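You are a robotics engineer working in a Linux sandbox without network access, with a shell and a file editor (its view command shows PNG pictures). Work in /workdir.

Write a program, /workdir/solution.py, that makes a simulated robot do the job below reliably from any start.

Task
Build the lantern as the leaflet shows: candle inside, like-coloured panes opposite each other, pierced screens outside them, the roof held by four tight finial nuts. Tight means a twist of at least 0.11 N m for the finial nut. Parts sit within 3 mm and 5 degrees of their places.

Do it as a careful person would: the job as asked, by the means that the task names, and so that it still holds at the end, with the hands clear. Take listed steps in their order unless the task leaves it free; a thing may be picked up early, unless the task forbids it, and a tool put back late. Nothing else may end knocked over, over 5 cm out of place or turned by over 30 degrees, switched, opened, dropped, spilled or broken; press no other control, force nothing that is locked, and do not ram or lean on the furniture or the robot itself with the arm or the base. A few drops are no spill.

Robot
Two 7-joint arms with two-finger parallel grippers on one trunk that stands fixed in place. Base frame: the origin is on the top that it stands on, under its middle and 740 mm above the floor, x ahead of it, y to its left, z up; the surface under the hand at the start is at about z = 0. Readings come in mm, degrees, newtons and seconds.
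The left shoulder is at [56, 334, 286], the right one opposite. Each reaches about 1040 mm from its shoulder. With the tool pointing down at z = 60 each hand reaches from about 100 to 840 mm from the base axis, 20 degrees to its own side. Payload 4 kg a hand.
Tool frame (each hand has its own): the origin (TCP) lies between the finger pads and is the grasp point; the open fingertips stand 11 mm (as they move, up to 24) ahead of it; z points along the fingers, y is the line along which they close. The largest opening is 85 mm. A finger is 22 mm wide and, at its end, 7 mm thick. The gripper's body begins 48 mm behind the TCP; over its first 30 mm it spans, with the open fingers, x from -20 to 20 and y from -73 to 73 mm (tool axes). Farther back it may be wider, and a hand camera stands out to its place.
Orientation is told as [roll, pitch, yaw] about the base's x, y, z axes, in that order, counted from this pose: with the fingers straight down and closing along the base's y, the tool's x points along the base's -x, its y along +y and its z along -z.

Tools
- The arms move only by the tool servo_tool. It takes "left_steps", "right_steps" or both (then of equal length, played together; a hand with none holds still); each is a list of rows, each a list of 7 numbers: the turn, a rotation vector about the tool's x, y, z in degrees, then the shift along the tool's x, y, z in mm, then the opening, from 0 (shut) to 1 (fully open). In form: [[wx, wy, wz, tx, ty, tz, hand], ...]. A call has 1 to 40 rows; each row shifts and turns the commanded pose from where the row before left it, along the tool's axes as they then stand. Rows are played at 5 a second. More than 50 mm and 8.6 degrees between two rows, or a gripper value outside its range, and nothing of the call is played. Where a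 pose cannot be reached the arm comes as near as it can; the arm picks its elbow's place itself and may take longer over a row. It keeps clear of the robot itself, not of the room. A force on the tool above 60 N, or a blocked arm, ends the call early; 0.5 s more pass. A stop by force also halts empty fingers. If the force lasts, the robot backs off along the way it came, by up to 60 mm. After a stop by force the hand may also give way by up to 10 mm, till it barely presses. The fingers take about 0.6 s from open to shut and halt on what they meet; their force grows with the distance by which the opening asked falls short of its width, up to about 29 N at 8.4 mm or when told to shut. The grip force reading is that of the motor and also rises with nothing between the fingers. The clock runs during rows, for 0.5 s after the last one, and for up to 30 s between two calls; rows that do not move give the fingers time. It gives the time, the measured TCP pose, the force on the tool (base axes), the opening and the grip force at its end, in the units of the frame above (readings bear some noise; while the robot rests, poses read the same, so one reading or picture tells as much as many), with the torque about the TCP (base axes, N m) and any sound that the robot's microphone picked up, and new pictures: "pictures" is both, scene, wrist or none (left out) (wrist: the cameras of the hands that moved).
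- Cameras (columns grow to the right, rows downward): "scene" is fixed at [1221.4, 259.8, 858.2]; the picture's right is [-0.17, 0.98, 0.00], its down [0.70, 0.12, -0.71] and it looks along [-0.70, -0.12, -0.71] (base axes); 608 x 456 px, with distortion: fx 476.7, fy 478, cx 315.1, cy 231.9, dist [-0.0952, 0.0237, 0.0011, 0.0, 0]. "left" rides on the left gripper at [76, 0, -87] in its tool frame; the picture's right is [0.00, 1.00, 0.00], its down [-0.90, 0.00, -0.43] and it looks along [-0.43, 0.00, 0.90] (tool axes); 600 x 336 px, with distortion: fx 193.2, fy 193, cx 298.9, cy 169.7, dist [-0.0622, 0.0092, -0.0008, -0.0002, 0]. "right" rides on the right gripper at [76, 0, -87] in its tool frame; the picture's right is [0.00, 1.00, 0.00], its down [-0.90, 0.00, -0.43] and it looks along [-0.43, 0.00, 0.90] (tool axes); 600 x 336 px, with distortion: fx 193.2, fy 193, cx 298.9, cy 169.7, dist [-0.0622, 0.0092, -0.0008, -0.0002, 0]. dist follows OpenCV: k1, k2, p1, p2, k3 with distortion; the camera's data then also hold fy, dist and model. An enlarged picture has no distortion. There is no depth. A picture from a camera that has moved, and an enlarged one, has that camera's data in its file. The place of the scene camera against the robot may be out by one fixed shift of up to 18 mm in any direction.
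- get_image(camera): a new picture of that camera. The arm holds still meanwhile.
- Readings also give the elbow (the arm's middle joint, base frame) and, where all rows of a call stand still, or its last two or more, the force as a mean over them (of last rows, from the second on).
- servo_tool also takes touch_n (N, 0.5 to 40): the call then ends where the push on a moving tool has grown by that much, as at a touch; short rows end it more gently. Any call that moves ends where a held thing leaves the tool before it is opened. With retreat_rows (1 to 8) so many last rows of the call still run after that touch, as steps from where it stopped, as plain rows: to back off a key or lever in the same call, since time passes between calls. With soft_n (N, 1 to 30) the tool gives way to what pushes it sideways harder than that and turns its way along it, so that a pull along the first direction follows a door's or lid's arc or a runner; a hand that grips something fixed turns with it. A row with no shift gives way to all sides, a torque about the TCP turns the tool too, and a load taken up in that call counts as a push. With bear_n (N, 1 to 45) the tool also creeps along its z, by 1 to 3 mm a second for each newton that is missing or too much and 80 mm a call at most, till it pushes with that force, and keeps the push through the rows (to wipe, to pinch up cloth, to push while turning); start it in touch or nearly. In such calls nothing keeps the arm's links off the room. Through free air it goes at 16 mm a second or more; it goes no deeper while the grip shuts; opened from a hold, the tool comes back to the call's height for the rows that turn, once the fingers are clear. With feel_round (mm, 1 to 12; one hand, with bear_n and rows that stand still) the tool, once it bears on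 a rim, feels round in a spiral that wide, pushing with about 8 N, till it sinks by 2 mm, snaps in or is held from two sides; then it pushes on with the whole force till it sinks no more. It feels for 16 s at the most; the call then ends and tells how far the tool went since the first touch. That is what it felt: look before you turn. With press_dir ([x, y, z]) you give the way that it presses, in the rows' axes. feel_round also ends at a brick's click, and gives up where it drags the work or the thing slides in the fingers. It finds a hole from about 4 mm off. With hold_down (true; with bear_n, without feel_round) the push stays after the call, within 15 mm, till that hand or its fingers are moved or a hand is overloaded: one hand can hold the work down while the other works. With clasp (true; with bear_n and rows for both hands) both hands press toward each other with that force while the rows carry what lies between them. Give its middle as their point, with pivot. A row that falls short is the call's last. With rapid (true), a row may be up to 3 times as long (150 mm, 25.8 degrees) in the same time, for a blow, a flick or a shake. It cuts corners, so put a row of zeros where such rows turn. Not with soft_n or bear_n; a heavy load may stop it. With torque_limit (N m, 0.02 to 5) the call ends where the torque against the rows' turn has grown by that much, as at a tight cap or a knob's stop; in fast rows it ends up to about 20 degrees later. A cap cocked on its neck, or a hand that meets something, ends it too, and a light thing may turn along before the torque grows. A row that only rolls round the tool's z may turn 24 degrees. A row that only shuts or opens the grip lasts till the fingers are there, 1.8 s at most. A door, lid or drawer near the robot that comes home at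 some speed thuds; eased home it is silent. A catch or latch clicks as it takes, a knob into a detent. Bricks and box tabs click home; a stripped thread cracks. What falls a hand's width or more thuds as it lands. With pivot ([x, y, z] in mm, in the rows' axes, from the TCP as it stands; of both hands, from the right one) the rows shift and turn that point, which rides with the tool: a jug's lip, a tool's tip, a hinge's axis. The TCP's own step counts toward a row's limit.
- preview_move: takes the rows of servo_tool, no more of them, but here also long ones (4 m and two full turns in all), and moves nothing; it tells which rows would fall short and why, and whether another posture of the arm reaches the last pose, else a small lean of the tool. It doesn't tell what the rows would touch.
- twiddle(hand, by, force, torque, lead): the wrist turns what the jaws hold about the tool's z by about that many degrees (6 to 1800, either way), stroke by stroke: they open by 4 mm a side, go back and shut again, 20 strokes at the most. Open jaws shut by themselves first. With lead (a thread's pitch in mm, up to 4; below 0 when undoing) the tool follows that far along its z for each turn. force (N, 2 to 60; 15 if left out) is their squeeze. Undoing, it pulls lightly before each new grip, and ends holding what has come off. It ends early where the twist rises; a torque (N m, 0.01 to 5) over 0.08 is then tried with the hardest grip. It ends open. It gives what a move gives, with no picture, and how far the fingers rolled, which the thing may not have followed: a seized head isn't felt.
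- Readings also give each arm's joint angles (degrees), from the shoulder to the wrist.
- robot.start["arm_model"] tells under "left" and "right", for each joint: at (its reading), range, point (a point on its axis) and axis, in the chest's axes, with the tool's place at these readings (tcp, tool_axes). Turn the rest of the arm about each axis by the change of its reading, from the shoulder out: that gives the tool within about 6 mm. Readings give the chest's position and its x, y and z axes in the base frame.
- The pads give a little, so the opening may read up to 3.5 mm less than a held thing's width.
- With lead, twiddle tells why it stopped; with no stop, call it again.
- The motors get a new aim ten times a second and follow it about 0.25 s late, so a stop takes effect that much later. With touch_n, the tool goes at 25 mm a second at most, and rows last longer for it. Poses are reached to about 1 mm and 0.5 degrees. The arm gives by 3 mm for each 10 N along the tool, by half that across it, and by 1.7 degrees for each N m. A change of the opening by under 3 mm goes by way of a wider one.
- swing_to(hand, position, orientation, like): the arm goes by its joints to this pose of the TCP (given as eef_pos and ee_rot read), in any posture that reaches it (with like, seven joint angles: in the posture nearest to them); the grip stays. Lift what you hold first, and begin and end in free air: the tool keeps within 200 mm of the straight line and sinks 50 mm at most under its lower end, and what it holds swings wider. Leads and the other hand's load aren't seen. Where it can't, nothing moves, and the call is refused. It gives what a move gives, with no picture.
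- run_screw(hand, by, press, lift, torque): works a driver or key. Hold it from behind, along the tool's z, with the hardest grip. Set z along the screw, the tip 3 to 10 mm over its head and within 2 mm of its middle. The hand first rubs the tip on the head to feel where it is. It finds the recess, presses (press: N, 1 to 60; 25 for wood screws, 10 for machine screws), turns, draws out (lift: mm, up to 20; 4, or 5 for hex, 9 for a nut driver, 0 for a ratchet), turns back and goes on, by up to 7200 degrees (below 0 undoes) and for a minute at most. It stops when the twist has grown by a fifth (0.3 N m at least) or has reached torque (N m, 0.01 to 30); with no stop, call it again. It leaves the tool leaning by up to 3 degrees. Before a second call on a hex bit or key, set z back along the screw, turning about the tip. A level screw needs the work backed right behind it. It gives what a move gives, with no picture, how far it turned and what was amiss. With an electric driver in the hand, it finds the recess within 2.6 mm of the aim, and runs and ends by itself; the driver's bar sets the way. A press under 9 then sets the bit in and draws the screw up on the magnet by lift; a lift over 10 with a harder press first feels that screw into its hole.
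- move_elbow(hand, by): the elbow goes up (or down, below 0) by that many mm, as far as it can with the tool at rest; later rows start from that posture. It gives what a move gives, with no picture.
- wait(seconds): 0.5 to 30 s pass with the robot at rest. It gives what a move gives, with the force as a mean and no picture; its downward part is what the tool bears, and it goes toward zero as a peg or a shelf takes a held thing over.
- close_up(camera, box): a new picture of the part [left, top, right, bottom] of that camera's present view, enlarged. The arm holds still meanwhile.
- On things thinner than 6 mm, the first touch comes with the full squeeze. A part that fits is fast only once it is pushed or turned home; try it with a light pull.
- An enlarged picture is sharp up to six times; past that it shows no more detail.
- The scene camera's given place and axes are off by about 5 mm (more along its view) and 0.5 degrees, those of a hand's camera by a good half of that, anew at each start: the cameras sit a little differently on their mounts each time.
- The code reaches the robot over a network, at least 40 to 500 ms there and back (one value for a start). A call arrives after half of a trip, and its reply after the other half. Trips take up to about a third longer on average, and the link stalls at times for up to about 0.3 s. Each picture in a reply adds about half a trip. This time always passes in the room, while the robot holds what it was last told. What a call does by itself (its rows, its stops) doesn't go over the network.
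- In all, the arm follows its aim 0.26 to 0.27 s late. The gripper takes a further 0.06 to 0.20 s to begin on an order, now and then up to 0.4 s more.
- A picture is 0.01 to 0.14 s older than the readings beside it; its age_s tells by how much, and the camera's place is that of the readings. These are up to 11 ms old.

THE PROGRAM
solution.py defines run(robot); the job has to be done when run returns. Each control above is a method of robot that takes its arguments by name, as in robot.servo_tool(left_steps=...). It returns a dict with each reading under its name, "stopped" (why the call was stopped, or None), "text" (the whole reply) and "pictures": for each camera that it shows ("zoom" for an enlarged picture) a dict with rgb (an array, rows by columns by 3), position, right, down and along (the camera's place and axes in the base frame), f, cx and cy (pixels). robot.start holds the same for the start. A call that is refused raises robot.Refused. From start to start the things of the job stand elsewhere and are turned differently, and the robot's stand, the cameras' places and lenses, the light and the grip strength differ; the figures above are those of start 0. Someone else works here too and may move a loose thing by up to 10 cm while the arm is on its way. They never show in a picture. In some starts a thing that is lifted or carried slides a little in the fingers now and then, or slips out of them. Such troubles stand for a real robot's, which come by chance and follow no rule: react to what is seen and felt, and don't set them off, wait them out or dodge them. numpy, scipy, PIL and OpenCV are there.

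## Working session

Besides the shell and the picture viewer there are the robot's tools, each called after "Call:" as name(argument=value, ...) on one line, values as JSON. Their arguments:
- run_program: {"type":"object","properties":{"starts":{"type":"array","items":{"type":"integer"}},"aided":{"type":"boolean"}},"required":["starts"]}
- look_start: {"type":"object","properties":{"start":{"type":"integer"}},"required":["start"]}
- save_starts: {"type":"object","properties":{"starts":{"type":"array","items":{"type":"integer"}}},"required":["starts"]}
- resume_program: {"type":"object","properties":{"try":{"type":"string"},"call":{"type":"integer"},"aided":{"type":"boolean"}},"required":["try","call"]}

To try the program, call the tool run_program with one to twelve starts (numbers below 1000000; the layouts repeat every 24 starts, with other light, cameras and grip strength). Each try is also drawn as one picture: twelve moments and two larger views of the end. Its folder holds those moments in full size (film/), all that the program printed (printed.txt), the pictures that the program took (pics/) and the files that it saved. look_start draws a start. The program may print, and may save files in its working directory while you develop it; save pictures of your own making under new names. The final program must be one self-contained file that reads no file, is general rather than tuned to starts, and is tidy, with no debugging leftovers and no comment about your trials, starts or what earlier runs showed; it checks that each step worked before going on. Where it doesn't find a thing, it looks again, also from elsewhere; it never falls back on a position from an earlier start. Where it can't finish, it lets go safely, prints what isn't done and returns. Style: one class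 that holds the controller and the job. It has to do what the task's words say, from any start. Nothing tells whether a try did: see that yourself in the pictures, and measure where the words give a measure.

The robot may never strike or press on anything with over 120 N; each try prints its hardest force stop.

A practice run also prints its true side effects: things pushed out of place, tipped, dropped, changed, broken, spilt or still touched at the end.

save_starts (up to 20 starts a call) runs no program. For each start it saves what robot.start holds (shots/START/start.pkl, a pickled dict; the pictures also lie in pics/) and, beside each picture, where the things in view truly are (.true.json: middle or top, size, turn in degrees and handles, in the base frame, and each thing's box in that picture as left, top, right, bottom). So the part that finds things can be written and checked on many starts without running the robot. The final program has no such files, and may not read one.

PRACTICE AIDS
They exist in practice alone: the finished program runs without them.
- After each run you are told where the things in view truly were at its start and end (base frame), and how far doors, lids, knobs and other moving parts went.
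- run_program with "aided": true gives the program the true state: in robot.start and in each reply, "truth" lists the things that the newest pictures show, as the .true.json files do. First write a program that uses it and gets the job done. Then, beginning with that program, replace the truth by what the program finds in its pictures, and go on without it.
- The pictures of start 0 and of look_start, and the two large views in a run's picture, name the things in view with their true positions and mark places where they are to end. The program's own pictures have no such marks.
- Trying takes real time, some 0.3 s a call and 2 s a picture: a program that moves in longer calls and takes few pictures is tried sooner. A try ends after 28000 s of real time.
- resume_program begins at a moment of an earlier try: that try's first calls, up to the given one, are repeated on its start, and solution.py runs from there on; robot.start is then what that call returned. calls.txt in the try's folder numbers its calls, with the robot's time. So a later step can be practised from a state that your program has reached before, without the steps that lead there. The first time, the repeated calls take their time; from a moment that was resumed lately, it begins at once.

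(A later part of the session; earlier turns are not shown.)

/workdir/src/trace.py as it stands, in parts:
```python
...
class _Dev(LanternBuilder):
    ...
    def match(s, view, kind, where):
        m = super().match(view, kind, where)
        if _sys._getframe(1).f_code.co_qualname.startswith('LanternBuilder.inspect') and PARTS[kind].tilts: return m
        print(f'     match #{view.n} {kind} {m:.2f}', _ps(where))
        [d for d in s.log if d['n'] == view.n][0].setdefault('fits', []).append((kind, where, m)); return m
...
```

```bash
cd /workdir && cat > lg.py <<'EOF'
import sys,re,glob
r=glob.glob(f'/workdir/runs/{sys.argv[1]}')[0]; a,b=int(sys.argv[2]),int(sys.argv[3]); n=0
for l in open(r+'/out.txt'):
    m=re.match(r'   #(\d+)',l)
    if m: n=int(m.group(1))
    if a<=n<=b:
        if 'J' not in sys.argv: l=re.sub(r' J \[[^\]]*\]','',l)
        l=l.replace('the force on the tool changed by as much as was asked; the commanded pose now lies on the row\'s line, as far along as the tool got','TOUCH').replace('servo ','').replace('truth-est','t-e')
        print(re.sub(' +',' ',l.rstrip())[:int(__import__("os").environ.get("W",200))])
EOF
python3 lg.py 019_start2 108 167; echo; python3 lg.py 019_start14 82 125
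```

```text
 #109 254s r [253.3, -92.7, 206.0] [0.3, 0.1, -129.1] o 85.0 F [-1.2, -0.3, -0.2]
 match #110 purple pane 0.82 [301.2 -34.1 8. ] y127.5 t0.0
 inspect right purple pane True [301.2 -34.1 8. ] y127.5 t0.0
 purple pane t-e [-0.2 0.1 0. ] yaw -0.5 tilt 0 0.0
 choose purple pane ('take tw51 lean0 hold', '[ 0. 0. 114.] y180.0 t180.0', False) 0.0s
 #111 258s r [301.1, -34.4, 181.9] [0.0, -0.1, -52.5] o 25.7 F [-0.2, 0.5, -0.1]
 match #112 purple pane 0.77 [301.2 -34.3 8. ] y-52.6 t0.0
 confirm purple pane True [ 0. -0.1 0. ]
 purple pane t-e [-0.2 0.2 0. ] yaw -0.6 tilt 0 0.0
 #113 260s r [301.4, -34.8, 173.5] [0.0, -0.1, -52.5] o 25.7 F [-0.4, 0.1, 0.0]
 #114 264s r [300.8, -34.5, 122.1] [0.0, -0.1, -52.5] o 25.7 F [0.0, 0.0, -0.2]
 #115 266s r [300.9, -34.4, 122.3] [0.0, -0.1, -52.5] o 3.2 F [0.7, 0.5, -0.2]
 #116 267s r [301.4, -34.4, 152.4] [0.0, -0.1, -52.5] o 3.2 F [-0.8, 0.4, -0.2]
 #117 271s r [318.6, 119.7, 289.5] [0.2, -0.3, -58.4] o 3.2 F [-0.8, -0.1, -0.7]
 HELD purple pane t-e [ 0.4 0.3 14.2] yaw 0.4 tilt 0 0.3
 match #118 frame 0.64 [360.7 145.1 0. ] y31.2 t0.0
 confirm frame True [0.1 0.4 0. ]
 frame t-e [ 0.3 -0.1 0. ] yaw -0.2 tilt 0 0.0
 #119 273s r [318.1, 120.4, 273.1] [0.2, -0.4, -58.8] o 3.3 F [-0.1, -1.2, 5.1]
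 #120 274s r [317.9, 120.5, 272.2] [0.0, -0.3, -59.0] o 3.3 F [0.1, -0.7, -0.9] stopped in row 3 (right hand): TOUCH
 #121 276s r [317.6, 119.0, 289.7] [0.2, -0.3, -59.0] o 3.3 F [0.4, 0.0, 0.5]
 #122 278s r [317.7, 118.9, 289.6] [0.2, -0.3, -59.0] o 3.3 F [-0.6, 0.8, -0.3]
 HELD purple pane t-e [ 0.3 0.1 14.3] yaw -0.0 tilt 1 0.3
 match #123 frame 0.64 [361. 145. 0.] y31.2 t0.0
 confirm frame True [ 0.3 -0. 0. ]
 frame t-e [ 0. -0. 0.] yaw -0.2 tilt 0 0.0
 #124 280s r [318.2, 119.7, 270.3] [0.0, -0.4, -58.9] o 3.3 F [0.0, -0.2, -0.8]
 #125 283s r [318.6, 119.5, 247.6] [0.0, 0.0, -59.0] o 3.3 F [-1.5, -1.4, -0.6]
 #126 288s r [317.5, 119.4, 146.5] [0.2, 0.1, -59.0] o 3.3 F [-0.3, -1.1, 0.1] stopped in row 23 (right hand): TOUCH
 lower 14.2
 #127 292s r [317.5, 119.5, 289.1] [0.3, 0.1, -58.9] o 3.3 F [-0.6, -0.3, -0.4]
 #128 294s r [316.5, 118.3, 289.0] [0.3, 0.1, -58.9] o 3.3 F [-0.5, 0.0, -1.0]
 HELD purple pane t-e [ 0.2 0.4 14.7] yaw -0.1 tilt 0 0.4
 match #129 frame 0.62 [360.9 145.3 0. ] y31.1 t0.0
 confirm frame True [-0.1 0.3 0. ]
 frame t-e [ 0.1 -0.3 0. ] yaw -0.1 tilt 0 0.0
 #130 296s r [315.7, 118.4, 270.8] [0.2, 0.0, -59.0] o 3.3 F [0.2, -0.7, -0.5]
 #131 300s r [315.7, 118.5, 247.0] [0.3, 0.0, -59.0] o 3.3 F [0.0, -0.1, -0.3]
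 #132 305s r [316.3, 118.8, 146.6] [0.2, 0.1, -58.9] o 3.3 F [0.7, -1.0, 0.7] stopped in row 23 (right hand): TOUCH
 lower 14.3
 #133 309s r [315.5, 117.9, 288.1] [0.3, 0.0, -58.9] o 3.3 F [0.1, -0.4, -0.1]
 #134 311s r [316.7, 118.7, 288.1] [0.3, 0.1, -58.9] o 3.3 F [-0.4, -0.2, -0.6]
 HELD purple pane t-e [-0. 0.1 13.8] yaw -0.1 tilt 0 0.4
 match #135 frame 0.64 [360.8 145.2 0. ] y31.2 t0.0
 confirm frame True [-0.1 -0.2 0. ]
 frame t-e [ 0.2 -0.2 0. ] yaw -0.2 tilt 0 0.0
 #136 313s r [318.3, 118.2, 270.2] [0.2, 0.1, -59.0] o 3.3 F [-1.1, 0.7, -0.6]
 #137 316s r [318.3, 117.5, 247.6] [0.1, 0.4, -59.0] o 3.3 F [-2.4, 1.5, 0.3]
 #138 322s r [318.1, 117.8, 146.4] [0.2, 0.1, -59.0] o 3.3 F [-0.6, 0.0, 0.2] stopped in row 23 (right hand): TOUCH
 lower 14.1
 #139 326s r [318.2, 117.1, 289.6] [0.3, 0.1, -58.9] o 3.3 F [0.5, -1.0, -0.8]
 #140 328s r [317.0, 119.2, 289.1] [0.3, 0.1, -58.9] o 3.3 F [0.0, -0.1, 0.5]
 HELD purple pane t-e [ 0.6 0.1 13.8] yaw -0.1 tilt 0 0.4
 match #141 frame 0.63 [360.8 145.3 0. ] y31.2 t0.0
 confirm frame True [0. 0.1 0. ]
 frame t-e [ 0.2 -0.3 0. ] yaw -0.2 tilt 0 0.0
 #142 330s r [316.8, 120.4, 272.2] [0.3, -0.2, -59.0] o 3.3 F [-0.1, -1.5, 3.5]
 #143 333s r [315.9, 119.6, 246.9] [0.3, -0.5, -59.0] o 3.3 F [0.6, -2.8, -0.2]
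 #144 338s r [317.2, 119.1, 146.7] [0.2, 0.1, -58.9] o 3.3 F [0.6, -0.9, 0.3] stopped in row 23 (right hand): TOUCH
 lower 14.4
 #145 342s r [316.5, 118.9, 289.3] [0.3, 0.1, -58.9] o 3.3 F [-0.4, -0.3, -0.6]
purple pane 1: the purple pane does not go into its slot
 #146 345s r [302.0, -32.6, 162.1] [0.4, 0.0, -52.7] o 3.3 F [0.2, 1.1, 0.6]
 #147 346s r [301.7, -34.4, 158.5] [0.3, 0.0, -52.7] o 3.3 F [0.1, -0.5, 1.3] stopped in row 3 (right hand): TOUCH
 lower 36.2
 #148 348s r [301.7, -34.3, 158.5] [0.3, 0.0, -52.7] o 25.9 F [-0.5, 0.3, -0.4]
 #149 350s r [300.8, -34.4, 218.8] [0.3, 0.0, -52.6] o 25.9 F [-1.3, 0.0, 0.2]
STEP set_sheet ['purple pane', 90] # 149 cpu 25
 #150 354s r [253.0, -94.6, 207.5] [0.2, 0.2, -129.6] o 85.3 F [-0.1, -0.3, -0.1]
 match #151 purple pane 0.46 [301.5 -30.8 44.2] y-52.4 t0.3
 inspect right purple pane True [301.5 -30.8 44.2] y-52.4 t0.3
 purple pane t-e [ 1.6 -2.9 -36.2] yaw -0.6 tilt 1 0.3
 choose purple pane ('take tw53 lean0 hold', '[ 0. 0. 114.] y180.0 t180.0', False) 0.0s
 #152 358s r [300.6, -32.0, 217.0] [0.2, 0.3, -52.9] o 26.1 F [0.1, 0.6, -0.7]
 match #153 purple pane 0.51 [300. -27.3 44.2] y-52.5 t0.3
 confirm purple pane True [-1.5 3.5 0. ]
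 purple pane t-e [ 3.2 -6.4 -36.2] yaw -0.5 tilt 1 0.3
 #154 360s r [299.0, -29.0, 209.1] [0.2, 0.3, -52.9] o 25.8 F [0.1, 0.2, -0.3]
 #155 364s r [299.2, -28.7, 157.2] [0.2, 0.3, -52.9] o 25.8 F [-0.7, 0.4, -0.6]
 #156 365s r [299.5, -28.7, 157.3] [0.6, 0.0, -52.9] o 0.0 F [-0.3, 0.1, 0.1]
 #157 367s r [299.5, -28.8, 157.2] [0.6, 0.0, -52.9] o 25.9 F [-0.5, -1.0, -0.4]
 #158 369s r [299.5, -29.6, 217.7] [0.7, 0.0, -52.9] o 25.9 F [-0.3, 0.3, 0.3]
purple pane 1: the fingers missed the purple pane
STEP set_sheet ['purple pane', 90] # 158 cpu 26
 #159 373s r [252.0, -87.3, 207.7] [0.1, 0.3, -128.3] o 84.6 F [-0.1, 0.2, 0.4]
 match #160 purple pane 0.54 [299.7 -26.9 44.2] y-52.4 t0.3
 inspect right purple pane True [299.7 -26.9 44.2] y-52.4 t0.3
 purple pane t-e [ 3.4 -6.8 -36.2] yaw -0.6 tilt 1 0.3
 choose purple pane ('take tw53 lean0 hold', '[ 0. 0. 114.] y180.0 t180.0', False) 0.0s
 #161 377s r [300.5, -28.2, 218.5] [0.3, 0.1, -52.5] o 26.0 F [-0.4, 0.4, 1.2]
 match #162 purple pane 0.42 [297.4 -23.1 44.2] y-52.5 t0.3
 confirm purple pane True [-2.3 3.8 0. ]
 purple pane t-e [ 5.8 -10.6 -36.2] yaw -0.5 tilt 1 0.3
 #163 379s r [296.9, -24.4, 210.3] [0.3, 0.1, -52.5] o 26.0 F [0.1, -0.5, 0.4]
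 #164 382s r [297.5, -23.7, 158.2] [0.3, 0.1, -52.6] o 26.0 F [-0.4, -0.1, 0.2]
 #165 384s r [297.4, -23.6, 158.1] [0.4, 0.1, -52.5] o 0.0 F [-0.3, -0.2, -1.0]
 #166 386s r [297.4, -23.6, 158.1] [0.3, 0.1, -52.5] o 25.9 F [0.0, 0.1, 0.6]
 #167 388s r [296.4, -24.4, 217.9] [0.4, 0.1, -52.5] o 25.9 F [-0.5, 0.7, 0.6]
purple pane 1: the fingers missed the purple pane
Not done: purple pane 1, purple pane 2, screen 1, screen 2, screen 3, screen 4, the roof, nut 1, nut 2, nut 3, nut 4

 #82 188s r [326.1, 173.6, 208.0] [-0.1, 0.0, -146.6] o 60.3 F [0.2, -0.4, 0.3]
 match #83 orange pane 0.81 [323.9 171.9 18. ] y-146.6 t0.0
 confirm orange pane True [-0.5 -0. 0. ]
 orange pane t-e [0.1 0.1 0. ] yaw -0.4 tilt 0 0.0
STEP set_sheet ['orange pane', 180] # 83 cpu 21
 #84 192s r [137.4, -191.8, 205.6] [-0.2, 0.1, -119.1] o 85.2 F [0.0, 0.3, -0.2]
 match #85 orange pane 0.60 [ 175.6 -123.2 8. ] y127.2 t0.0
 inspect right orange pane True [ 175.6 -123.2 8. ] y127.2 t0.0
 orange pane t-e [0.4 0.2 0. ] yaw -0.2 tilt 0 0.0
 choose orange pane ('take tw32 lean0 hold', '[ 0. 0. 114.] y180.0 t180.0', False) 0.0s
 #86 196s r [174.0, -122.9, 180.9] [0.1, 0.3, -52.8] o 25.9 F [0.1, -0.4, 0.0]
 match #87 orange pane 0.88 [ 175.8 -123.2 8. ] y-52.9 t0.0
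 confirm orange pane True [0.1 0. 0. ]
 orange pane t-e [0.3 0.2 0. ] yaw -0.3 tilt 0 0.0
 #88 198s r [174.3, -123.1, 172.6] [0.1, 0.3, -52.8] o 25.9 F [-0.2, 0.9, -0.2]
 #89 201s r [175.3, -123.8, 122.0] [0.1, 0.3, -52.8] o 25.9 F [0.4, 0.2, -0.2]
 #90 203s r [175.3, -123.6, 122.1] [0.0, -0.1, -52.8] o 3.3 F [-0.8, 0.0, 1.2]
 #91 205s r [175.5, -123.8, 151.3] [0.1, -0.2, -52.8] o 3.3 F [-0.5, 0.5, 0.4]
 #92 210s r [381.1, 87.8, 290.4] [-0.2, -0.1, -146.5] o 3.5 F [0.5, 1.1, -0.5]
 HELD orange pane t-e [-0.9 -7.7 29.3] yaw 0.5 tilt 8 0.2
 match #93 frame 0.58 [352.1 129.2 0. ] y33.6 t0.0
 confirm frame True [-0.3 -0.4 0. ]
 frame t-e [-0.1 0.8 0. ] yaw -0.6 tilt 0 0.0
 #94 212s r [380.0, 85.7, 268.6] [-0.3, -0.1, -146.5] o 3.5 F [0.0, 0.4, -1.2]
 #95 215s r [381.2, 85.4, 247.1] [-0.2, -0.1, -146.5] o 3.5 F [1.0, 0.5, -0.3]
 #96 219s r [376.4, 92.0, 169.0] [-0.5, 0.0, -146.5] o 3.5 F [-3.1, 4.5, 0.1] stopped in row 18 (right hand): TOUCH
 lower 36.9
 #97 223s r [378.8, 88.8, 288.2] [-0.2, 0.0, -146.4] o 3.5 F [0.0, 0.2, 0.4]
 #98 225s r [378.9, 88.7, 288.8] [-0.2, 0.0, -146.4] o 3.5 F [0.4, 0.4, 0.1]
 HELD orange pane t-e [-0.5 -9.9 28.7] yaw 0.4 tilt 10 0.2
 match #99 frame 0.54 [351.9 129.3 0. ] y33.6 t0.0
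 confirm frame True [-0.2 0.2 0. ]
 frame t-e [0.1 0.7 0. ] yaw -0.6 tilt 0 0.0
 #100 227s r [380.8, 88.4, 269.8] [-0.2, 0.0, -146.5] o 3.5 F [0.7, 0.1, -0.3]
 #101 230s r [379.9, 87.0, 245.9] [-0.2, -0.1, -146.4] o 3.5 F [0.1, 0.4, 0.1]
 #102 235s r [376.3, 91.7, 169.1] [-0.8, 0.2, -146.5] o 3.5 F [-1.1, 0.4, 1.2] stopped in row 19 (right hand): TOUCH
 lower 37.0
 #103 238s r [375.9, 89.4, 288.2] [-0.7, 0.2, -146.4] o 3.5 F [-0.8, 0.0, 0.0]
 #104 240s r [376.5, 90.8, 288.5] [-0.7, 0.2, -146.4] o 3.5 F [0.8, -0.6, -0.5]
 HELD orange pane t-e [-1.3 -9.4 29.5] yaw 0.4 tilt 10 0.8
 match #105 frame 0.59 [352. 129.4 0. ] y33.5 t0.0
 confirm frame True [0.1 0.1 0. ]
 frame t-e [0. 0.6 0. ] yaw -0.5 tilt 0 0.0
 #106 242s r [377.0, 89.6, 269.8] [-0.7, 0.2, -146.4] o 3.5 F [0.4, -0.4, -0.1]
 #107 246s r [377.9, 91.4, 247.3] [-0.4, 0.1, -146.4] o 3.5 F [1.1, -0.2, 0.1]
 #108 250s r [376.3, 92.6, 169.6] [-0.2, 0.1, -146.4] o 3.5 F [-0.4, 0.5, 1.3] stopped in row 18 (right hand): TOUCH
 lower 37.5
 #109 253s r [375.3, 91.0, 290.8] [-0.2, 0.1, -146.4] o 3.5 F [-0.1, 0.7, 1.1]
 #110 255s r [377.5, 89.3, 290.3] [-0.2, 0.1, -146.4] o 3.5 F [-0.1, 0.4, 0.3]
 HELD orange pane t-e [-1.8 -7.5 29.2] yaw 0.4 tilt 8 0.3
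 match #111 frame 0.59 [352. 129.3 0. ] y33.6 t0.0
 confirm frame True [-0. -0.1 0. ]
 frame t-e [0. 0.7 0. ] yaw -0.6 tilt 0 0.0
 #112 258s r [377.0, 87.9, 271.2] [-0.2, 0.1, -146.4] o 3.5 F [0.7, -0.1, -0.5]
 #113 261s r [376.6, 88.8, 247.1] [-0.2, 0.1, -146.4] o 3.5 F [0.6, 0.0, -1.1]
 #114 265s r [375.9, 91.8, 169.1] [-0.6, 0.7, -146.6] o 3.5 F [1.2, 4.3, 1.0] stopped in row 19 (right hand): TOUCH
 lower 37.0
 #115 268s r [376.6, 87.3, 287.6] [-0.2, 0.0, -146.6] o 3.1 F [0.5, 1.4, 0.1]
 #116 271s r [379.8, 88.6, 287.7] [-0.2, 0.1, -146.6] o 3.1 F [-1.0, -0.2, -0.5]
 HELD orange pane t-e [ 0. -3.5 29.6] yaw -0.4 tilt 3 0.3
 match #117 frame 0.60 [352.1 129. 0. ] y33.5 t0.0
 confirm frame True [ 0.1 -0.3 0. ]
 frame t-e [-0.1 1. 0. ] yaw -0.5 tilt 0 0.0
 #118 273s r [379.5, 89.1, 269.4] [-0.3, -0.4, -146.6] o 3.1 F [-1.8, -0.5, 1.0]
 #119 276s r [380.5, 88.2, 246.1] [-0.3, -0.3, -146.6] o 3.5 F [-2.7, -1.4, 0.7]
 #120 280s r [377.4, 92.4, 169.8] [-0.7, 0.0, -146.7] o 3.5 F [-1.8, -0.9, 2.5] stopped in row 18 (right hand): TOUCH
 lower 37.7
 #121 284s r [378.2, 90.3, 288.7] [-0.6, 0.0, -146.6] o 3.5 F [0.0, 0.7, 0.0]
orange pane 2: the orange pane does not go into its slot
 #122 288s r [171.5, -119.2, 157.4] [0.0, 0.7, -52.9] o 3.5 F [-0.6, 0.2, -0.6]
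 #123 290s r [171.3, -119.1, 151.4] [0.0, 0.6, -52.9] o 3.5 F [0.0, -0.1, 0.3] stopped in row 4 (right hand): TOUCH
 lower 29.3
 #124 292s r [171.1, -119.1, 151.4] [0.1, 0.6, -52.8] o 25.9 F [0.0, -0.9, 0.3]
 #125 294s r [170.8, -118.1, 212.5] [0.1, 0.6, -52.9] o 25.9 F [-0.3, 0.1, -0.3]
STEP set_sheet ['orange pane', 180] # 125 cpu 24
```

```bash
cd /workdir && python3 lg.py 019_start5 284 304; echo; python3 lg.py 019_start3 90 131 | grep -v -e "frame" ; echo; python3 lg.py 019_start4 243 271
```

```text
 #284 784s twidd l [380.9, 116.1, 175.7] [0.1, -0.3, -22.6] o 31.7 F [-0.7, -0.4, 0.1] fingers rolled: 327.0 | strokes: 4 | stopped: the twist at the wrist rose to the torque asked for
 #285 786s l [380.2, 116.1, 245.1] [0.1, -0.3, -22.5] o 34.9 F [-0.7, 0.8, 0.7]
 #286 793s l [442.4, 400.1, 374.9] [0.2, 0.0, 179.7] o 34.9 F [0.5, 0.0, 0.6]
rolled 2147.0 ['stopped', 'text', 't', 'left_eef_pos', 'left_ee_rot', 'left_force', 'left_mean force', 'left_ft_torque', 'left_opening', 'left_grip_force', 'left_joint angles', 'left_elbow', 'right_ee
STEP set_nut [] # 286 cpu 53
 #287 796s l [485.0, 120.6, 294.7] [0.0, 0.1, 153.8] o 85.3 F [0.4, -0.4, 0.0]
 #289 799s l [534.4, 304.0, 297.2] [-0.2, 0.0, 176.8] o 85.3 F [-0.3, 0.6, 0.2]
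 inspect left nut True [621.4 178.1 7.4] y0.0 t0.0
 nut t-e [ 0.6 -0.1 0.6] yaw -7.0 tilt 0 0.0
 match #288 nut 0.75 [621.4 178.1 7.4] y0.0 t0.0
 match #290 nut 0.64 [621.4 178.1 7.4] y0.0 t0.0
 choose nut ('take tw-28 lean0 hold', '[-0. 0. 27.] y180.0 t180.0', False) 0.1s
 #291 805s l [622.5, 180.8, 92.3] [0.0, -0.2, 119.7] o 34.9 F [0.1, 0.1, -0.4]
 match #292 nut 0.75 [620.7 177.8 7.4] y120.0 t0.0
 confirm nut True [-0.4 -0.3 0.6]
 nut t-e [1. 0.2 0. ] yaw -7.0 tilt 0 0.0
 #293 806s l [621.9, 179.4, 85.4] [0.0, -0.2, 119.7] o 34.9 F [0.1, 1.1, -0.5]
 #294 810s l [620.2, 177.2, 35.1] [0.0, -0.2, 120.2] o 34.9 F [0.9, 0.0, 0.0]
 #295 812s l [620.3, 177.3, 35.4] [0.0, -0.1, 120.2] o 21.7 F [1.1, 0.1, 1.0]
 #296 813s l [619.9, 177.6, 65.8] [0.0, -0.1, 120.2] o 21.7 F [-0.3, 0.6, -0.4]
 #297 816s l [576.9, 122.2, 270.1] [0.2, 0.6, 124.2] o 0.0 F [-2.3, -4.8, -0.2] heard: thud | stopped in row 8 (left hand): the held thing left the tool; the commanded pose is now the measured one
nut 2: the nut slipped out of the fingers
STEP set_nut [] # 297 cpu 56
 #298 818s l [490.0, 119.7, 297.6] [-0.5, -0.4, 153.8] o 85.2 F [-0.1, -1.2, 0.5] heard: thud, thud
 #300 821s l [535.5, 302.5, 297.0] [-0.2, 0.1, 176.5] o 85.2 F [-0.1, 0.2, 0.1]
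 inspect left nut False [621. 177.8 8. ] y120.0 t0.0
 nut t-e [ 61. -15.8 -8. ] yaw -1.0 tilt 0 0.0
STEP sweep ['left'] # 301 cpu 58
 #302 824s l [601.3, 203.3, 381.9] [0.1, 0.1, 167.0] o 85.2 F [0.2, -0.7, 0.7]
 #304 826s l [534.1, 271.8, 383.9] [-0.1, 0.0, 172.8] o 85.2 F [-0.1, -0.2, 0.2]

 #90 188s r [134.0, -202.5, 204.4] [0.0, 0.0, -121.2] o 85.3 F [0.0, -0.7, -0.2]
 match #91 orange pane 0.70 [ 175.2 -138.6 8. ] y135.0 t0.0
 inspect right orange pane True [ 175.2 -138.6 8. ] y135.0 t0.0
 orange pane t-e [-0.2 0.6 0. ] yaw -0.0 tilt 0 0.0
 choose orange pane ('take tw42 lean0 hold', '[ 0. 0. 114.] y180.0 t180.0', False) 0.0s
 #92 192s r [174.2, -137.3, 179.9] [-0.2, 0.2, -45.1] o 25.6 F [0.2, 0.1, 0.8]
 match #93 orange pane 0.79 [ 175.5 -138.5 8. ] y-44.9 t0.0
 confirm orange pane True [0.2 0.1 0. ]
 orange pane t-e [-0.3 0.5 0. ] yaw -0.4 tilt 0 0.0
 #94 193s r [174.9, -138.1, 172.0] [0.1, -0.2, -44.6] o 25.6 F [0.6, -0.2, -0.7]
 #95 196s r [174.0, -137.6, 121.1] [0.1, -0.2, -44.6] o 25.6 F [-0.5, -0.1, -0.1]
 #96 198s r [174.0, -137.6, 121.1] [0.1, -0.2, -44.7] o 3.1 F [0.0, -0.6, -0.2]
 #97 200s r [174.6, -136.4, 151.0] [0.1, -0.2, -44.6] o 3.1 F [-0.3, 0.4, -0.1]
 #98 205s r [527.8, -75.4, 287.9] [0.0, -0.2, -152.8] o 3.1 F [-0.3, -0.1, 0.4]
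 HELD orange pane t-e [0.6 0.2 3.8] yaw -0.2 tilt 0 0.0
 #100 206s r [528.8, -74.8, 269.6] [-0.1, -0.1, -152.8] o 3.1 F [0.7, 0.2, 0.1]
 #101 209s r [527.8, -74.0, 246.4] [-0.1, -0.1, -152.8] o 3.1 F [-0.4, 0.2, -0.7]
 #102 214s r [527.4, -74.2, 135.5] [-0.1, -0.2, -152.8] o 3.1 F [0.1, -0.5, -0.4]
 #103 216s r [527.4, -73.9, 135.1] [0.0, -0.2, -152.8] o 3.1 F [0.1, -0.5, 1.2] stopped in row 7 (right hand): TOUCH
 lower 4.0
 #104 220s r [529.3, -75.3, 289.2] [-0.1, -0.1, -152.8] o 3.1 F [0.2, -0.2, -0.7]
 #105 222s r [529.1, -74.4, 288.5] [-0.1, -0.2, -152.8] o 3.1 F [-0.6, 0.2, -0.6]
 HELD orange pane t-e [0.4 0.1 3.4] yaw -0.2 tilt 0 0.1
 #107 224s r [527.5, -75.0, 269.8] [-0.1, -0.2, -152.8] o 3.1 F [-0.4, -0.2, 0.0]
 #108 227s r [527.4, -75.5, 246.3] [-0.2, -0.1, -152.8] o 3.1 F [0.8, 0.7, -0.5]
 #109 232s r [527.2, -74.2, 140.7] [0.0, -0.1, -152.8] o 3.1 F [-1.7, -1.1, 7.6]
 #110 234s r [527.7, -73.9, 140.7] [0.0, -0.1, -152.8] o 3.1 F [-0.8, 0.0, 1.5] stopped in row 7 (right hand): TOUCH
 lower 9.6
 #111 238s r [527.6, -74.0, 287.8] [-0.1, -0.2, -152.8] o 3.1 F [0.1, 0.2, 0.1]
 #112 239s r [527.0, -73.8, 287.7] [-0.1, -0.1, -152.8] o 3.1 F [0.6, -0.7, -1.2]
 HELD orange pane t-e [ 0.5 -0.2 9.6] yaw -0.2 tilt 0 0.1
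 #114 241s r [526.9, -72.7, 268.8] [0.0, -0.1, -152.8] o 3.1 F [0.1, 0.0, -0.5]
 #115 244s r [526.7, -73.1, 245.4] [0.0, -0.1, -152.8] o 3.1 F [0.4, -0.5, 0.7]
 #116 249s r [526.9, -73.5, 140.9] [0.0, -0.1, -152.8] o 3.1 F [0.2, -0.8, 4.8]
 #117 251s r [527.2, -73.3, 140.9] [0.0, -0.1, -152.8] o 3.1 F [-0.2, -1.1, 1.0] stopped in row 5 (right hand): TOUCH
 lower 9.8
 #118 254s r [527.0, -72.4, 288.0] [-0.1, -0.2, -152.8] o 3.1 F [-0.3, 0.2, 0.8]
 #119 256s r [526.9, -73.9, 287.1] [0.0, -0.2, -152.8] o 3.1 F [0.2, 0.3, -1.3]
 HELD orange pane t-e [ 0.3 0.6 10. ] yaw -0.2 tilt 0 0.0
 #121 258s r [525.8, -75.7, 269.3] [-0.1, -0.2, -152.8] o 3.1 F [-0.9, -0.2, -0.2]
 #122 261s r [525.6, -74.5, 246.9] [0.0, 0.3, -152.8] o 3.1 F [3.3, 1.0, 0.6]
 #123 266s r [526.8, -74.7, 140.8] [-0.1, -0.1, -152.9] o 3.1 F [1.7, -0.1, 9.3]
 #124 268s r [526.2, -74.0, 140.9] [0.0, -0.1, -152.9] o 3.1 F [1.9, 1.0, 0.3] stopped in row 6 (right hand): TOUCH
 lower 9.8
 #125 272s r [524.9, -74.5, 288.2] [-0.1, -0.2, -152.8] o 3.1 F [0.8, -0.4, 0.1]
 #126 273s r [527.1, -73.1, 287.5] [-0.1, -0.2, -152.8] o 3.1 F [0.0, 0.6, -1.1]
 HELD orange pane t-e [ 0.7 -0.5 9.4] yaw -0.2 tilt 0 0.1
 #128 275s r [528.4, -72.9, 269.1] [-0.1, -0.2, -152.8] o 3.1 F [0.2, 1.2, -0.5]
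 #129 276s r [527.6, -73.2, 266.5] [-0.1, -0.2, -152.8] o 3.1 F [1.0, -0.6, -0.4] stopped in row 4 (right hand): TOUCH
 #130 278s r [527.9, -73.7, 287.1] [-0.1, -0.2, -152.8] o 3.1 F [1.1, -0.4, -0.2]
orange pane 2: the orange pane does not go into its slot
 #131 282s r [172.2, -138.3, 161.8] [-0.1, 0.0, -44.6] o 3.1 F [-0.3, -0.4, -0.5]

 #243 634s l [355.0, 121.0, 285.8] [0.2, 0.1, 88.3] o 50.4 F [-1.1, -0.4, 0.7]
STEP set_nut [] # 243 cpu 32
 #244 637s l [352.1, -16.3, 297.5] [0.1, 0.0, 130.1] o 85.5 F [0.0, -0.1, 0.1]
 #246 640s l [466.4, 131.8, 296.7] [0.2, 0.1, 154.0] o 85.5 F [0.0, -0.1, 0.2]
 inspect left nut True [499.2 -19.8 1.6] y0.0 t0.0
 nut t-e [ 0.8 0.8 -1.6] yaw -6.0 tilt 0 0.0
 match #245 nut 0.91 [499.2 -19.8 1.6] y0.0 t0.0
 match #247 nut 0.91 [499.2 -19.8 1.6] y0.0 t0.0
 choose nut ('take tw-48 lean0 hold', '[-0. 0. 27.] y180.0 t180.0', False) 0.1s
 #248 648s l [499.9, -19.7, 87.8] [0.1, 0.1, 74.8] o 35.0 F [0.0, 0.1, 0.0]
 match #249 nut 0.86 [499.8 -19.7 1.6] y75.0 t0.0
 confirm nut True [0.1 0. 0.1]
 nut t-e [ 0.7 0.7 -1.8] yaw -6.0 tilt 0 0.0
 #250 650s l [499.0, -19.3, 80.8] [0.1, 0.1, 74.8] o 35.0 F [0.2, -1.0, 0.0]
 #251 654s l [499.9, -19.6, 29.6] [0.1, 0.1, 74.8] o 35.0 F [0.0, 0.0, 0.3]
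 #252 656s l [500.0, -19.7, 29.9] [0.1, 0.1, 74.8] o 21.8 F [0.1, -0.6, 1.1]
 #253 658s l [500.2, -18.9, 58.5] [0.1, 0.1, 74.8] o 21.8 F [0.2, 0.3, 0.0]
 #254 663s l [301.8, 176.7, 228.3] [-0.2, 0.1, 118.5] o 21.8 F [0.5, -0.1, -0.4]
 HELD nut t-e [-0.4 -0.3 2.2] yaw -5.7 tilt 0 0.2
 match #255 lantern 0.81 [355.2 122.1 0. ] y88.3 t0.0
 confirm lantern True [0.6 0.6 0. ]
 HELD nut t-e [-0.4 -0.3 2.2] yaw -5.7 tilt 0 0.2
 match #256 stud 0.81 [301.7 178.3 149. ] y118.3 t0.0
 confirm stud True [-1.1 0.7 0. ]
 #257 667s l [302.2, 179.3, 198.6] [-0.1, 0.0, 118.0] o 21.8 F [-0.2, 0.1, -0.9]
 #258 670s l [302.5, 178.8, 190.0] [-0.2, 0.0, 118.0] o 21.8 F [0.0, 1.1, -0.9] stopped in row 8 (left hand): TOUCH
 lower 7.4
 #259 672s l [302.5, 178.3, 209.7] [-0.2, 0.0, 118.0] o 21.8 F [-0.2, 0.4, -0.7]
 #260 674s l [301.9, 177.1, 227.5] [-0.1, 0.1, 118.3] o 21.8 F [0.9, 0.4, -0.7]
 HELD nut t-e [-0.1 -0. 2.4] yaw -6.5 tilt 0 0.1
 match #261 lantern 0.81 [355. 121.9 0. ] y88.5 t0.0
 confirm lantern True [-0.1 -0.2 0. ]
 HELD nut t-e [-0.1 -0. 2.4] yaw -6.5 tilt 0 0.1
 match #262 stud 0.85 [301.4 178.1 149. ] y118.5 t0.0
 confirm stud True [-1.1 0.8 0. ]
 #263 678s l [301.9, 179.0, 198.6] [-0.1, 0.1, 118.2] o 21.8 F [0.0, 0.2, 0.0]
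 #264 681s l [301.8, 178.7, 190.0] [-0.1, 0.1, 118.2] o 21.8 F [-0.7, 0.5, 0.3] stopped in row 9 (left hand): TOUCH
 lower 7.4
 #265 683s l [302.2, 178.5, 210.0] [-0.1, 0.1, 118.3] o 21.8 F [0.3, 0.6, -0.3]
 #266 686s l [303.1, 176.0, 229.5] [-0.2, 0.0, 118.3] o 21.8 F [0.2, 0.2, -0.3]
 HELD nut t-e [-1.1 -0.3 2.4] yaw -5.5 tilt 0 0.2
 match #267 lantern 0.83 [355.1 121.8 0. ] y88.3 t0.0
 confirm lantern True [ 0. -0.2 0. ]
 HELD nut t-e [-1.1 -0.3 2.4] yaw -5.5 tilt 0 0.2
 match #268 stud 0.83 [301.5 178.1 149. ] y118.3 t0.0
 confirm stud True [-1.2 0.7 0. ]
 #269 690s l [300.7, 178.1, 199.2] [-0.2, 0.0, 118.3] o 21.8 F [0.4, -0.6, -0.8]
 #270 693s l [301.5, 177.7, 189.8] [-0.2, 0.1, 118.3] o 21.8 F [-0.5, -0.3, 0.1] stopped in row 10 (left hand): TOUCH
 lower 7.2
 #271 695s l [301.1, 178.1, 209.0] [-0.2, 0.0, 118.3] o 21.8 F [0.2, -0.7, -0.5]
nut 1: the nut does not go onto its stud
```

```bash
cd /workdir && python3 lg.py 019_start7 45 86 J| grep -v -e "frame"; echo; python3 lg.py 019_start8 45 69 | grep -v -e "frame"; echo;  python3 lg.py 019_start10 353 381 | grep -v -e "frame"; grep -h -e rolled runs/019_*/out.txt | grep -v '#' | cut -c1-30 | tr '\n' ' '; grep -h "^rolled" runs/019_start1/out.txt | head -1
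```

```text
 #45 100s r [339.7, -369.4, 375.2] [0.3, -0.1, 179.8] o 85.2 F [-0.2, -0.9, 0.1] J [-17 -4 -8 98 0 86 9]
STEP set_candle [] # 45 cpu 15
 #46 102s l [592.0, 323.4, 298.5] [-0.2, 0.1, 178.8] o 85.1 F [-1.2, 0.1, -0.5] J [ 3 31 4 66 -2 83 2]
 #48 105s l [558.1, 511.1, 299.3] [-0.1, 0.1, -159.8] o 85.1 F [0.0, 1.1, 0.8] J [-14 31 11 66 -6 83 4]
 inspect left candle True [667.6 419.3 22.5] y50.5 t90.0
 candle t-e [ 0. -0.5 -0.5] yaw -0.5 tilt 90 90.0
 match #47 candle 0.92 [667.6 419.3 22.5] y50.5 t90.0
 match #49 candle 0.82 [667.6 419.3 22.5] y50.5 t90.0
STEP pass_candle [] # 49 cpu 16
 choose candle ('take tw54 lean0 hold', '[10. 0. 18.] y180.0 t90.0', False) 0.1s
 #50 110s l [678.3, 431.6, 91.6] [0.2, 0.2, -129.7] o 70.5 F [0.1, 0.2, 0.2] J [ -3 54 15 62 -13 66 -33]
 match #51 candle 0.71 [668.2 419.8 22.5] y167.1 t90.0
 confirm candle True [ 0.3 0.2 -0.8]
 candle t-e [-0.2 -0.7 0.3] yaw 2.9 tilt 90 90.0
 #52 112s l [679.2, 432.9, 83.5] [0.2, 0.2, -129.7] o 70.5 F [-0.5, 0.7, 0.8] J [ -3 55 15 62 -13 65 -33]
 #53 116s l [679.5, 433.7, 31.1] [0.0, 0.0, -129.4] o 70.5 F [0.6, 0.0, -0.1] J [ -3 59 14 63 -14 60 -33]
 #54 118s l [679.5, 433.7, 31.3] [0.0, 0.0, -129.4] o 43.4 F [0.4, 0.2, 0.5] J [ -3 59 14 63 -14 60 -33]
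 #55 120s l [679.7, 433.7, 61.8] [0.0, 0.0, -129.4] o 43.4 F [-0.3, 0.3, -1.4] J [ -3 57 15 62 -14 63 -33]
 #56 126s l [430.4, 13.6, 308.7] [0.3, 44.9, 90.2] o 43.4 F [0.8, -0.4, -1.0] J [-15 20 -39 104 -40 49 93]
 #57 130s r [430.6, -71.7, 379.4] [0.2, -45.2, 89.7] o 70.3 F [0.5, -0.7, -0.2] J [ -5 11 -13 98 -45 71 -82]
 #58 135s r [430.1, -27.9, 336.3] [0.2, -45.2, 89.7] o 70.2 F [0.4, 0.2, 0.7] J [ -3 15 -19 103 -46 59 -82]
 #59 136s r [430.3, -28.2, 336.5] [0.2, -45.2, 89.7] o 43.6 F [-0.6, 0.4, 0.1] J [ -3 15 -19 103 -46 59 -82]
 #60 138s l [430.3, 13.5, 309.1] [-0.1, 44.8, 90.0] o 75.1 F [0.1, -0.2, 0.1] J [-15 20 -39 104 -40 49 93]
 #61 141s l [432.0, 54.7, 351.6] [-0.2, 44.8, 90.0] o 75.1 F [0.6, 0.1, -1.1] J [-21 16 -38 101 -39 60 94]
 #62 145s l [439.6, 400.6, 376.0] [0.0, 0.0, 180.0] o 75.1 F [-0.2, 0.1, 1.0] J [-20 10 -12 82 2 87 8]
 #63 150s r [453.6, 41.4, 241.5] [-0.1, -0.1, -162.2] o 43.6 F [0.3, 0.3, 0.2] J [ 31 37 -24 70 14 76 -36]
 HELD candle t-e [-0.3 0.2 3.2] yaw 6.1 tilt 0 0.1
 #65 152s r [452.7, 41.5, 235.0] [-0.1, -0.1, -162.2] o 43.6 F [-0.3, 0.2, 0.3] J [ 31 37 -24 71 14 75 -36]
 #66 158s r [452.4, 40.4, 97.5] [-0.1, -0.1, -162.2] o 43.6 F [0.2, -0.1, -0.4] J [ 31 45 -21 83 18 55 -39]
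 #67 161s r [453.9, 41.6, 89.0] [-0.1, -0.1, -162.2] o 43.6 F [0.8, 0.1, 0.8] J [ 31 46 -21 83 18 54 -39] stopped in row 10 (right hand): TOUCH
 lower 3.7
 #68 164s r [453.0, 41.2, 245.6] [-0.1, -0.1, -162.2] o 43.6 F [-0.3, 0.0, 0.4] J [ 31 36 -23 70 14 77 -35]
 #69 166s r [453.5, 41.5, 242.4] [-0.1, -0.1, -162.2] o 43.6 F [0.0, -0.1, 0.0] J [ 31 36 -23 70 14 76 -35]
 HELD candle t-e [ 0.1 -0.6 3.1] yaw 6.1 tilt 0 0.1
 #71 168s r [453.7, 41.7, 235.2] [-0.1, -0.1, -162.2] o 43.6 F [0.9, 0.8, 0.4] J [ 31 37 -23 71 14 75 -36]
 #72 175s r [453.4, 41.4, 97.4] [-0.1, -0.1, -162.2] o 43.6 F [-0.1, 0.1, 0.0] J [ 31 45 -21 83 18 55 -39]
 #73 177s r [452.8, 42.3, 88.9] [0.0, -0.1, -162.2] o 43.6 F [-0.2, -0.2, 0.2] J [ 32 46 -20 83 18 54 -39] stopped in row 10 (right hand): TOUCH
 lower 3.6
 #74 181s r [454.5, 42.2, 245.6] [-0.1, -0.1, -162.2] o 43.6 F [0.4, -0.3, -0.2] J [ 31 36 -22 69 13 77 -35]
 #75 182s r [454.5, 41.4, 242.7] [-0.1, -0.1, -162.2] o 43.6 F [0.4, -1.0, -0.3] J [ 31 36 -22 70 13 76 -35]
 HELD candle t-e [-0.2 0.3 3.4] yaw 6.1 tilt 0 0.1
 #77 184s r [454.0, 41.7, 235.7] [-0.1, -0.1, -162.2] o 43.6 F [0.0, 0.6, -0.1] J [ 31 37 -22 71 13 75 -35]
 #78 191s r [453.3, 41.8, 99.2] [-0.1, -0.1, -162.2] o 43.6 F [0.4, -0.3, -0.1] J [ 32 45 -20 82 17 56 -39]
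 #79 194s r [453.6, 41.4, 88.9] [-0.1, -0.1, -162.2] o 43.6 F [-0.4, 0.3, 0.0] J [ 32 46 -20 83 18 54 -39] stopped in row 10 (right hand): TOUCH
 lower 3.6
 #80 197s r [453.0, 41.8, 245.7] [-0.1, -0.1, -162.2] o 43.6 F [-0.7, 0.2, -0.6] J [ 32 36 -22 70 13 77 -35]
the candle: the candle does not go into its ring
 #81 202s r [430.7, -27.2, 377.6] [0.2, -45.0, 90.0] o 43.6 F [0.0, -0.1, -0.5] J [ 2 12 -13 97 -45 66 -87]
 #82 204s r [430.4, -26.6, 350.6] [0.2, -45.0, 90.0] o 43.6 F [-0.5, 0.4, -1.3] J [ 2 13 -13 101 -47 62 -83]
 #83 208s r [430.3, -27.3, 331.8] [0.2, -45.0, 90.0] o 43.6 F [-0.1, -0.7, -0.2] J [ 2 15 -13 103 -48 60 -80]
 lower -4.4
 #84 210s r [430.3, -27.3, 331.9] [0.2, -45.0, 90.0] o 70.2 F [0.1, 0.3, -0.3] J [ 2 15 -13 103 -48 60 -80]
 #85 212s r [430.2, -69.4, 375.1] [0.2, -45.0, 90.0] o 70.2 F [-0.8, -0.2, 0.6] J [ -3 11 -11 99 -46 70 -82]
STEP set_candle [] # 85 cpu 19
 #86 216s l [283.4, 0.5, 298.1] [0.1, 0.0, 123.9] o 85.0 F [0.2, 0.4, -0.3] J [ 25 18 -40 92 12 75 -11]

 #45 91s r [338.5, -371.0, 375.1] [-0.2, -0.1, 180.0] o 85.1 F [-0.1, -0.4, 1.1]
STEP set_candle [] # 45 cpu 15
 #46 93s l [609.6, 314.1, 298.4] [0.0, 0.0, 178.6] o 85.1 F [1.2, -0.2, 0.6]
 #48 96s l [580.2, 506.2, 299.0] [0.3, 0.0, -161.4] o 85.1 F [0.6, -0.1, 0.3]
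 inspect left candle True [689.7 414.7 24.1] y44.7 t90.0
 candle t-e [-0.3 0.1 -2.1] yaw 0.3 tilt 90 90.0
 match #47 candle 0.65 [689.7 414.7 24.1] y44.7 t90.0
 match #49 candle 0.88 [689.7 414.7 24.1] y44.7 t90.0
STEP pass_candle [] # 49 cpu 17
 choose candle ('take tw47 lean0 hold', '[10. 0. 18.] y180.0 t90.0', False) 0.1s
 #50 100s l [702.9, 428.1, 94.3] [0.1, 0.0, -135.0] o 70.7 F [0.6, 0.2, 0.7]
 match #51 candle 0.71 [690. 415.1 24.1] y161.1 t90.0
 confirm candle True [-0.1 -0.2 -1.6]
 candle t-e [-0.1 0.3 -0.5] yaw 3.7 tilt 90 90.0
 #52 102s l [702.7, 427.2, 84.2] [0.0, 0.0, -135.5] o 70.7 F [-0.6, 0.3, -0.1]
 #53 105s l [702.3, 427.9, 31.7] [0.1, 0.0, -135.5] o 70.7 F [0.4, 0.3, 0.8]
 #54 107s l [702.4, 427.9, 32.0] [0.1, 0.0, -135.1] o 43.3 F [0.7, -0.6, -0.2]
 #55 109s l [703.4, 427.3, 62.7] [0.1, 0.0, -135.1] o 43.3 F [-0.6, -0.6, 0.6]
 #56 115s l [428.5, 11.7, 308.5] [0.3, 44.8, 90.5] o 43.3 F [0.5, -0.5, -0.4]
 #57 119s r [428.8, -72.5, 379.4] [0.4, -45.4, 90.3] o 69.9 F [-0.4, 0.4, 0.5]
 #58 123s r [428.9, -29.0, 335.9] [0.4, -45.3, 90.4] o 69.9 F [-0.1, -0.4, -0.1]
 #59 125s r [428.9, -29.2, 336.0] [0.4, -45.4, 90.3] o 43.7 F [0.7, 0.2, 0.5]
 #60 127s l [428.6, 11.7, 308.4] [0.3, 44.8, 90.5] o 75.1 F [-0.4, 0.0, -0.1]
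 #61 129s l [430.3, 55.8, 352.1] [0.3, 44.8, 90.5] o 75.1 F [-0.1, 0.2, -0.5]
 #62 133s l [440.1, 399.2, 375.3] [-0.2, 0.1, -180.0] o 75.1 F [0.9, 1.1, 1.3]
 #63 139s r [451.9, 92.3, 241.0] [0.0, -0.4, -132.6] o 43.7 F [-0.1, -0.1, -0.1]
 HELD candle t-e [ 2.1 -0.3 2.3] yaw 6.7 tilt 4 0.3
 #65 140s r [451.5, 92.5, 233.5] [-0.1, -0.4, -132.6] o 43.7 F [0.0, 1.0, 0.6]
 #66 146s r [452.4, 91.9, 100.0] [0.0, -0.4, -132.6] o 43.7 F [-0.4, 0.0, 0.7]
 #67 149s r [452.4, 91.8, 93.8] [0.0, -0.5, -132.6] o 43.7 F [0.1, 0.0, -0.1] stopped in row 8 (right hand): TOUCH
 lower 9.1
 #68 152s r [452.0, 92.3, 250.2] [-0.1, -0.2, -132.6] o 43.7 F [-1.0, -0.7, 0.5]
 #69 153s r [451.4, 92.0, 241.8] [-0.1, -0.2, -132.6] o 43.7 F [0.5, 0.1, 0.3]
 HELD candle t-e [ 2.5 -0.1 2.1] yaw 6.7 tilt 4 0.1

 #353 1297s l [440.0, 181.1, 298.2] [0.1, 0.0, 158.7] o 84.9 F [-0.4, -0.4, 0.4]
 #355 1299s l [466.3, 364.8, 297.2] [0.3, 0.0, -175.3] o 84.9 F [-0.2, -0.6, 0.6]
 inspect left nut True [565.2 256.3 8.1] y0.0 t0.0
 nut t-e [ 0.8 -0.3 -0.1] yaw -3.0 tilt 0 0.0
 match #354 nut 0.77 [565.2 256.3 8.1] y0.0 t0.0
 match #356 nut 0.73 [565.2 256.3 8.1] y0.0 t0.0
 choose nut ('take tw-44 lean0 hold', '[-0. 0. 27.] y180.0 t180.0', False) 0.1s
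 #357 1306s l [565.6, 256.2, 94.9] [0.0, 0.4, 105.1] o 35.0 F [0.9, 0.8, 1.0]
 match #358 nut 0.77 [565.1 255.9 8.1] y105.0 t0.0
 confirm nut True [-0. -0. -0.1]
 nut t-e [ 0.8 -0.3 0. ] yaw -3.0 tilt 0 0.0
 #359 1308s l [566.1, 256.5, 86.7] [0.0, 0.4, 105.2] o 35.0 F [0.8, 0.7, 0.8]
 #360 1311s l [565.2, 257.0, 35.4] [0.0, -0.1, 105.1] o 35.0 F [0.3, -0.5, 0.2]
 #361 1313s l [565.3, 257.0, 35.6] [0.0, -0.1, 105.1] o 21.5 F [0.0, 0.4, -0.1]
 #362 1315s l [565.4, 256.7, 65.5] [0.0, -0.1, 105.1] o 21.5 F [0.1, -0.6, -0.3]
 #363 1318s l [528.5, 54.3, 227.7] [0.2, 0.0, 145.3] o 21.5 F [0.3, -0.2, -1.2]
 HELD nut t-e [1.3 0.1 7.1] yaw -5.2 tilt 0 0.2
 match #364 lantern 0.64 [452.9 40.3 0. ] y55.5 t0.0
 confirm lantern True [-1.1 -0.2 0. ]
 HELD nut t-e [1.3 0.1 8.1] yaw -5.2 tilt 0 0.2
 match #365 stud 0.82 [527.2 53.9 149. ] y145.5 t0.0
 confirm stud True [-0.8 -0.3 0. ]
 #366 1321s l [527.2, 54.8, 197.8] [0.2, 0.0, 145.3] o 21.5 F [0.5, -0.2, 0.0]
 #367 1324s l [527.6, 54.0, 188.8] [0.2, 0.1, 145.3] o 21.5 F [0.1, 0.0, 1.0] stopped in row 10 (left hand): TOUCH
 lower 6.7
 #368 1326s l [527.4, 53.6, 209.1] [0.2, 0.1, 145.3] o 21.5 F [0.3, -0.5, -0.5]
 #369 1328s l [527.7, 54.9, 227.2] [0.2, 0.0, 145.9] o 21.5 F [0.0, -0.2, 0.3]
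 HELD nut t-e [ 0.9 -0.1 7.6] yaw -5.8 tilt 1 0.2
 match #370 lantern 0.67 [453.4 39.9 0. ] y55.7 t0.0
 confirm lantern True [ 0.5 -0.5 0. ]
 HELD nut t-e [ 0.9 -0.1 7.6] yaw -5.8 tilt 1 0.2
 match #371 stud 0.85 [527.6 53.7 149. ] y145.7 t0.0
 confirm stud True [-0.8 -0.4 0. ]
 #372 1331s l [527.9, 53.5, 198.6] [0.2, 0.0, 145.9] o 21.5 F [0.6, 0.7, -0.6]
 #373 1333s l [527.8, 54.2, 188.8] [0.1, 0.0, 145.9] o 21.5 F [0.1, 0.1, 0.3] stopped in row 8 (left hand): TOUCH
 lower 6.7
 #374 1335s l [528.4, 53.6, 209.5] [0.2, 0.0, 145.9] o 21.5 F [-0.2, 0.3, -0.6]
 #375 1337s l [527.7, 55.1, 228.2] [-0.1, 0.1, 146.1] o 21.4 F [-0.2, -0.7, -0.8]
 HELD nut t-e [ 0.4 -0.6 7.6] yaw -6.0 tilt 3 0.2
 match #376 lantern 0.73 [453.3 40. 0. ] y55.6 t0.0
 confirm lantern True [-0.1 0.2 0. ]
 HELD nut t-e [ 0.4 -0.6 7.6] yaw -6.0 tilt 3 0.2
 match #377 stud 0.77 [528.7 52.8 149. ] y145.6 t0.0
 confirm stud True [ 0.3 -1.2 0. ]
 #378 1340s l [528.4, 53.6, 199.3] [-0.1, 0.0, 145.6] o 21.4 F [0.6, 0.7, -0.4]
 #379 1342s l [528.9, 53.2, 195.4] [-0.1, 0.0, 145.6] o 21.4 F [-0.4, 0.3, 0.8] stopped in row 5 (left hand): TOUCH
 lower 13.3
 #380 1343s l [528.1, 53.7, 216.0] [-0.1, 0.1, 145.6] o 21.4 F [0.7, -0.1, -0.6]
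nut 4: the nut does not go onto its stud
 #381 1347s l [564.9, 257.8, 77.9] [0.0, -0.1, 105.1] o 21.4 F [-0.4, -0.2, -0.6]
rolled 2151.0 ['stopped', 'tex rolled 2131.0 ['stopped', 'tex rolled 2156.0 ['stopped', 'tex rolled 2170.0 ['stopped', 'tex rolled 2132.0 ['stopped', 'tex rolled 2161.0 ['stopped', 'tex rolled 2151.0 ['stopped', 'tex rolled 2163.0 ['stopped', 'tex rolled 2173.0 ['stopped', 'tex rolled 2162.0 ['stopped', 'tex rolled 2181.0 ['stopped', 'tex rolled 2162.0 ['stopped', 'tex rolled 2141.0 ['stopped', 'tex rolled 2131.0 ['stopped', 'tex rolled 2171.0 ['stopped', 'tex rolled 2131.0 ['stopped', 'tex rolled 2162.0 ['stopped', 'tex rolled 2142.0 ['stopped', 'tex rolled 2172.0 ['stopped', 'tex rolled 2156.0 ['stopped', 'tex rolled 2147.0 ['stopped', 'tex rolled 2151.0 ['stopped', 'text', 't', 'left_eef_pos', 'left_ee_rot', 'left_force', 'left_mean force', 'left_ft_torque', 'left_opening', 'left_grip_force', 'left_joint angles', 'left_elbow', 'right_eef_pos', 'right_ee_rot', 'right_force', 'right_mean force', 'right_ft_torque', 'right_opening', 'right_grip_force', 'right_joint angles', 'right_elbow', 'chest position', 'chest axes', 'fingers rolled', 'strokes', 'truth', 'pictures']
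```

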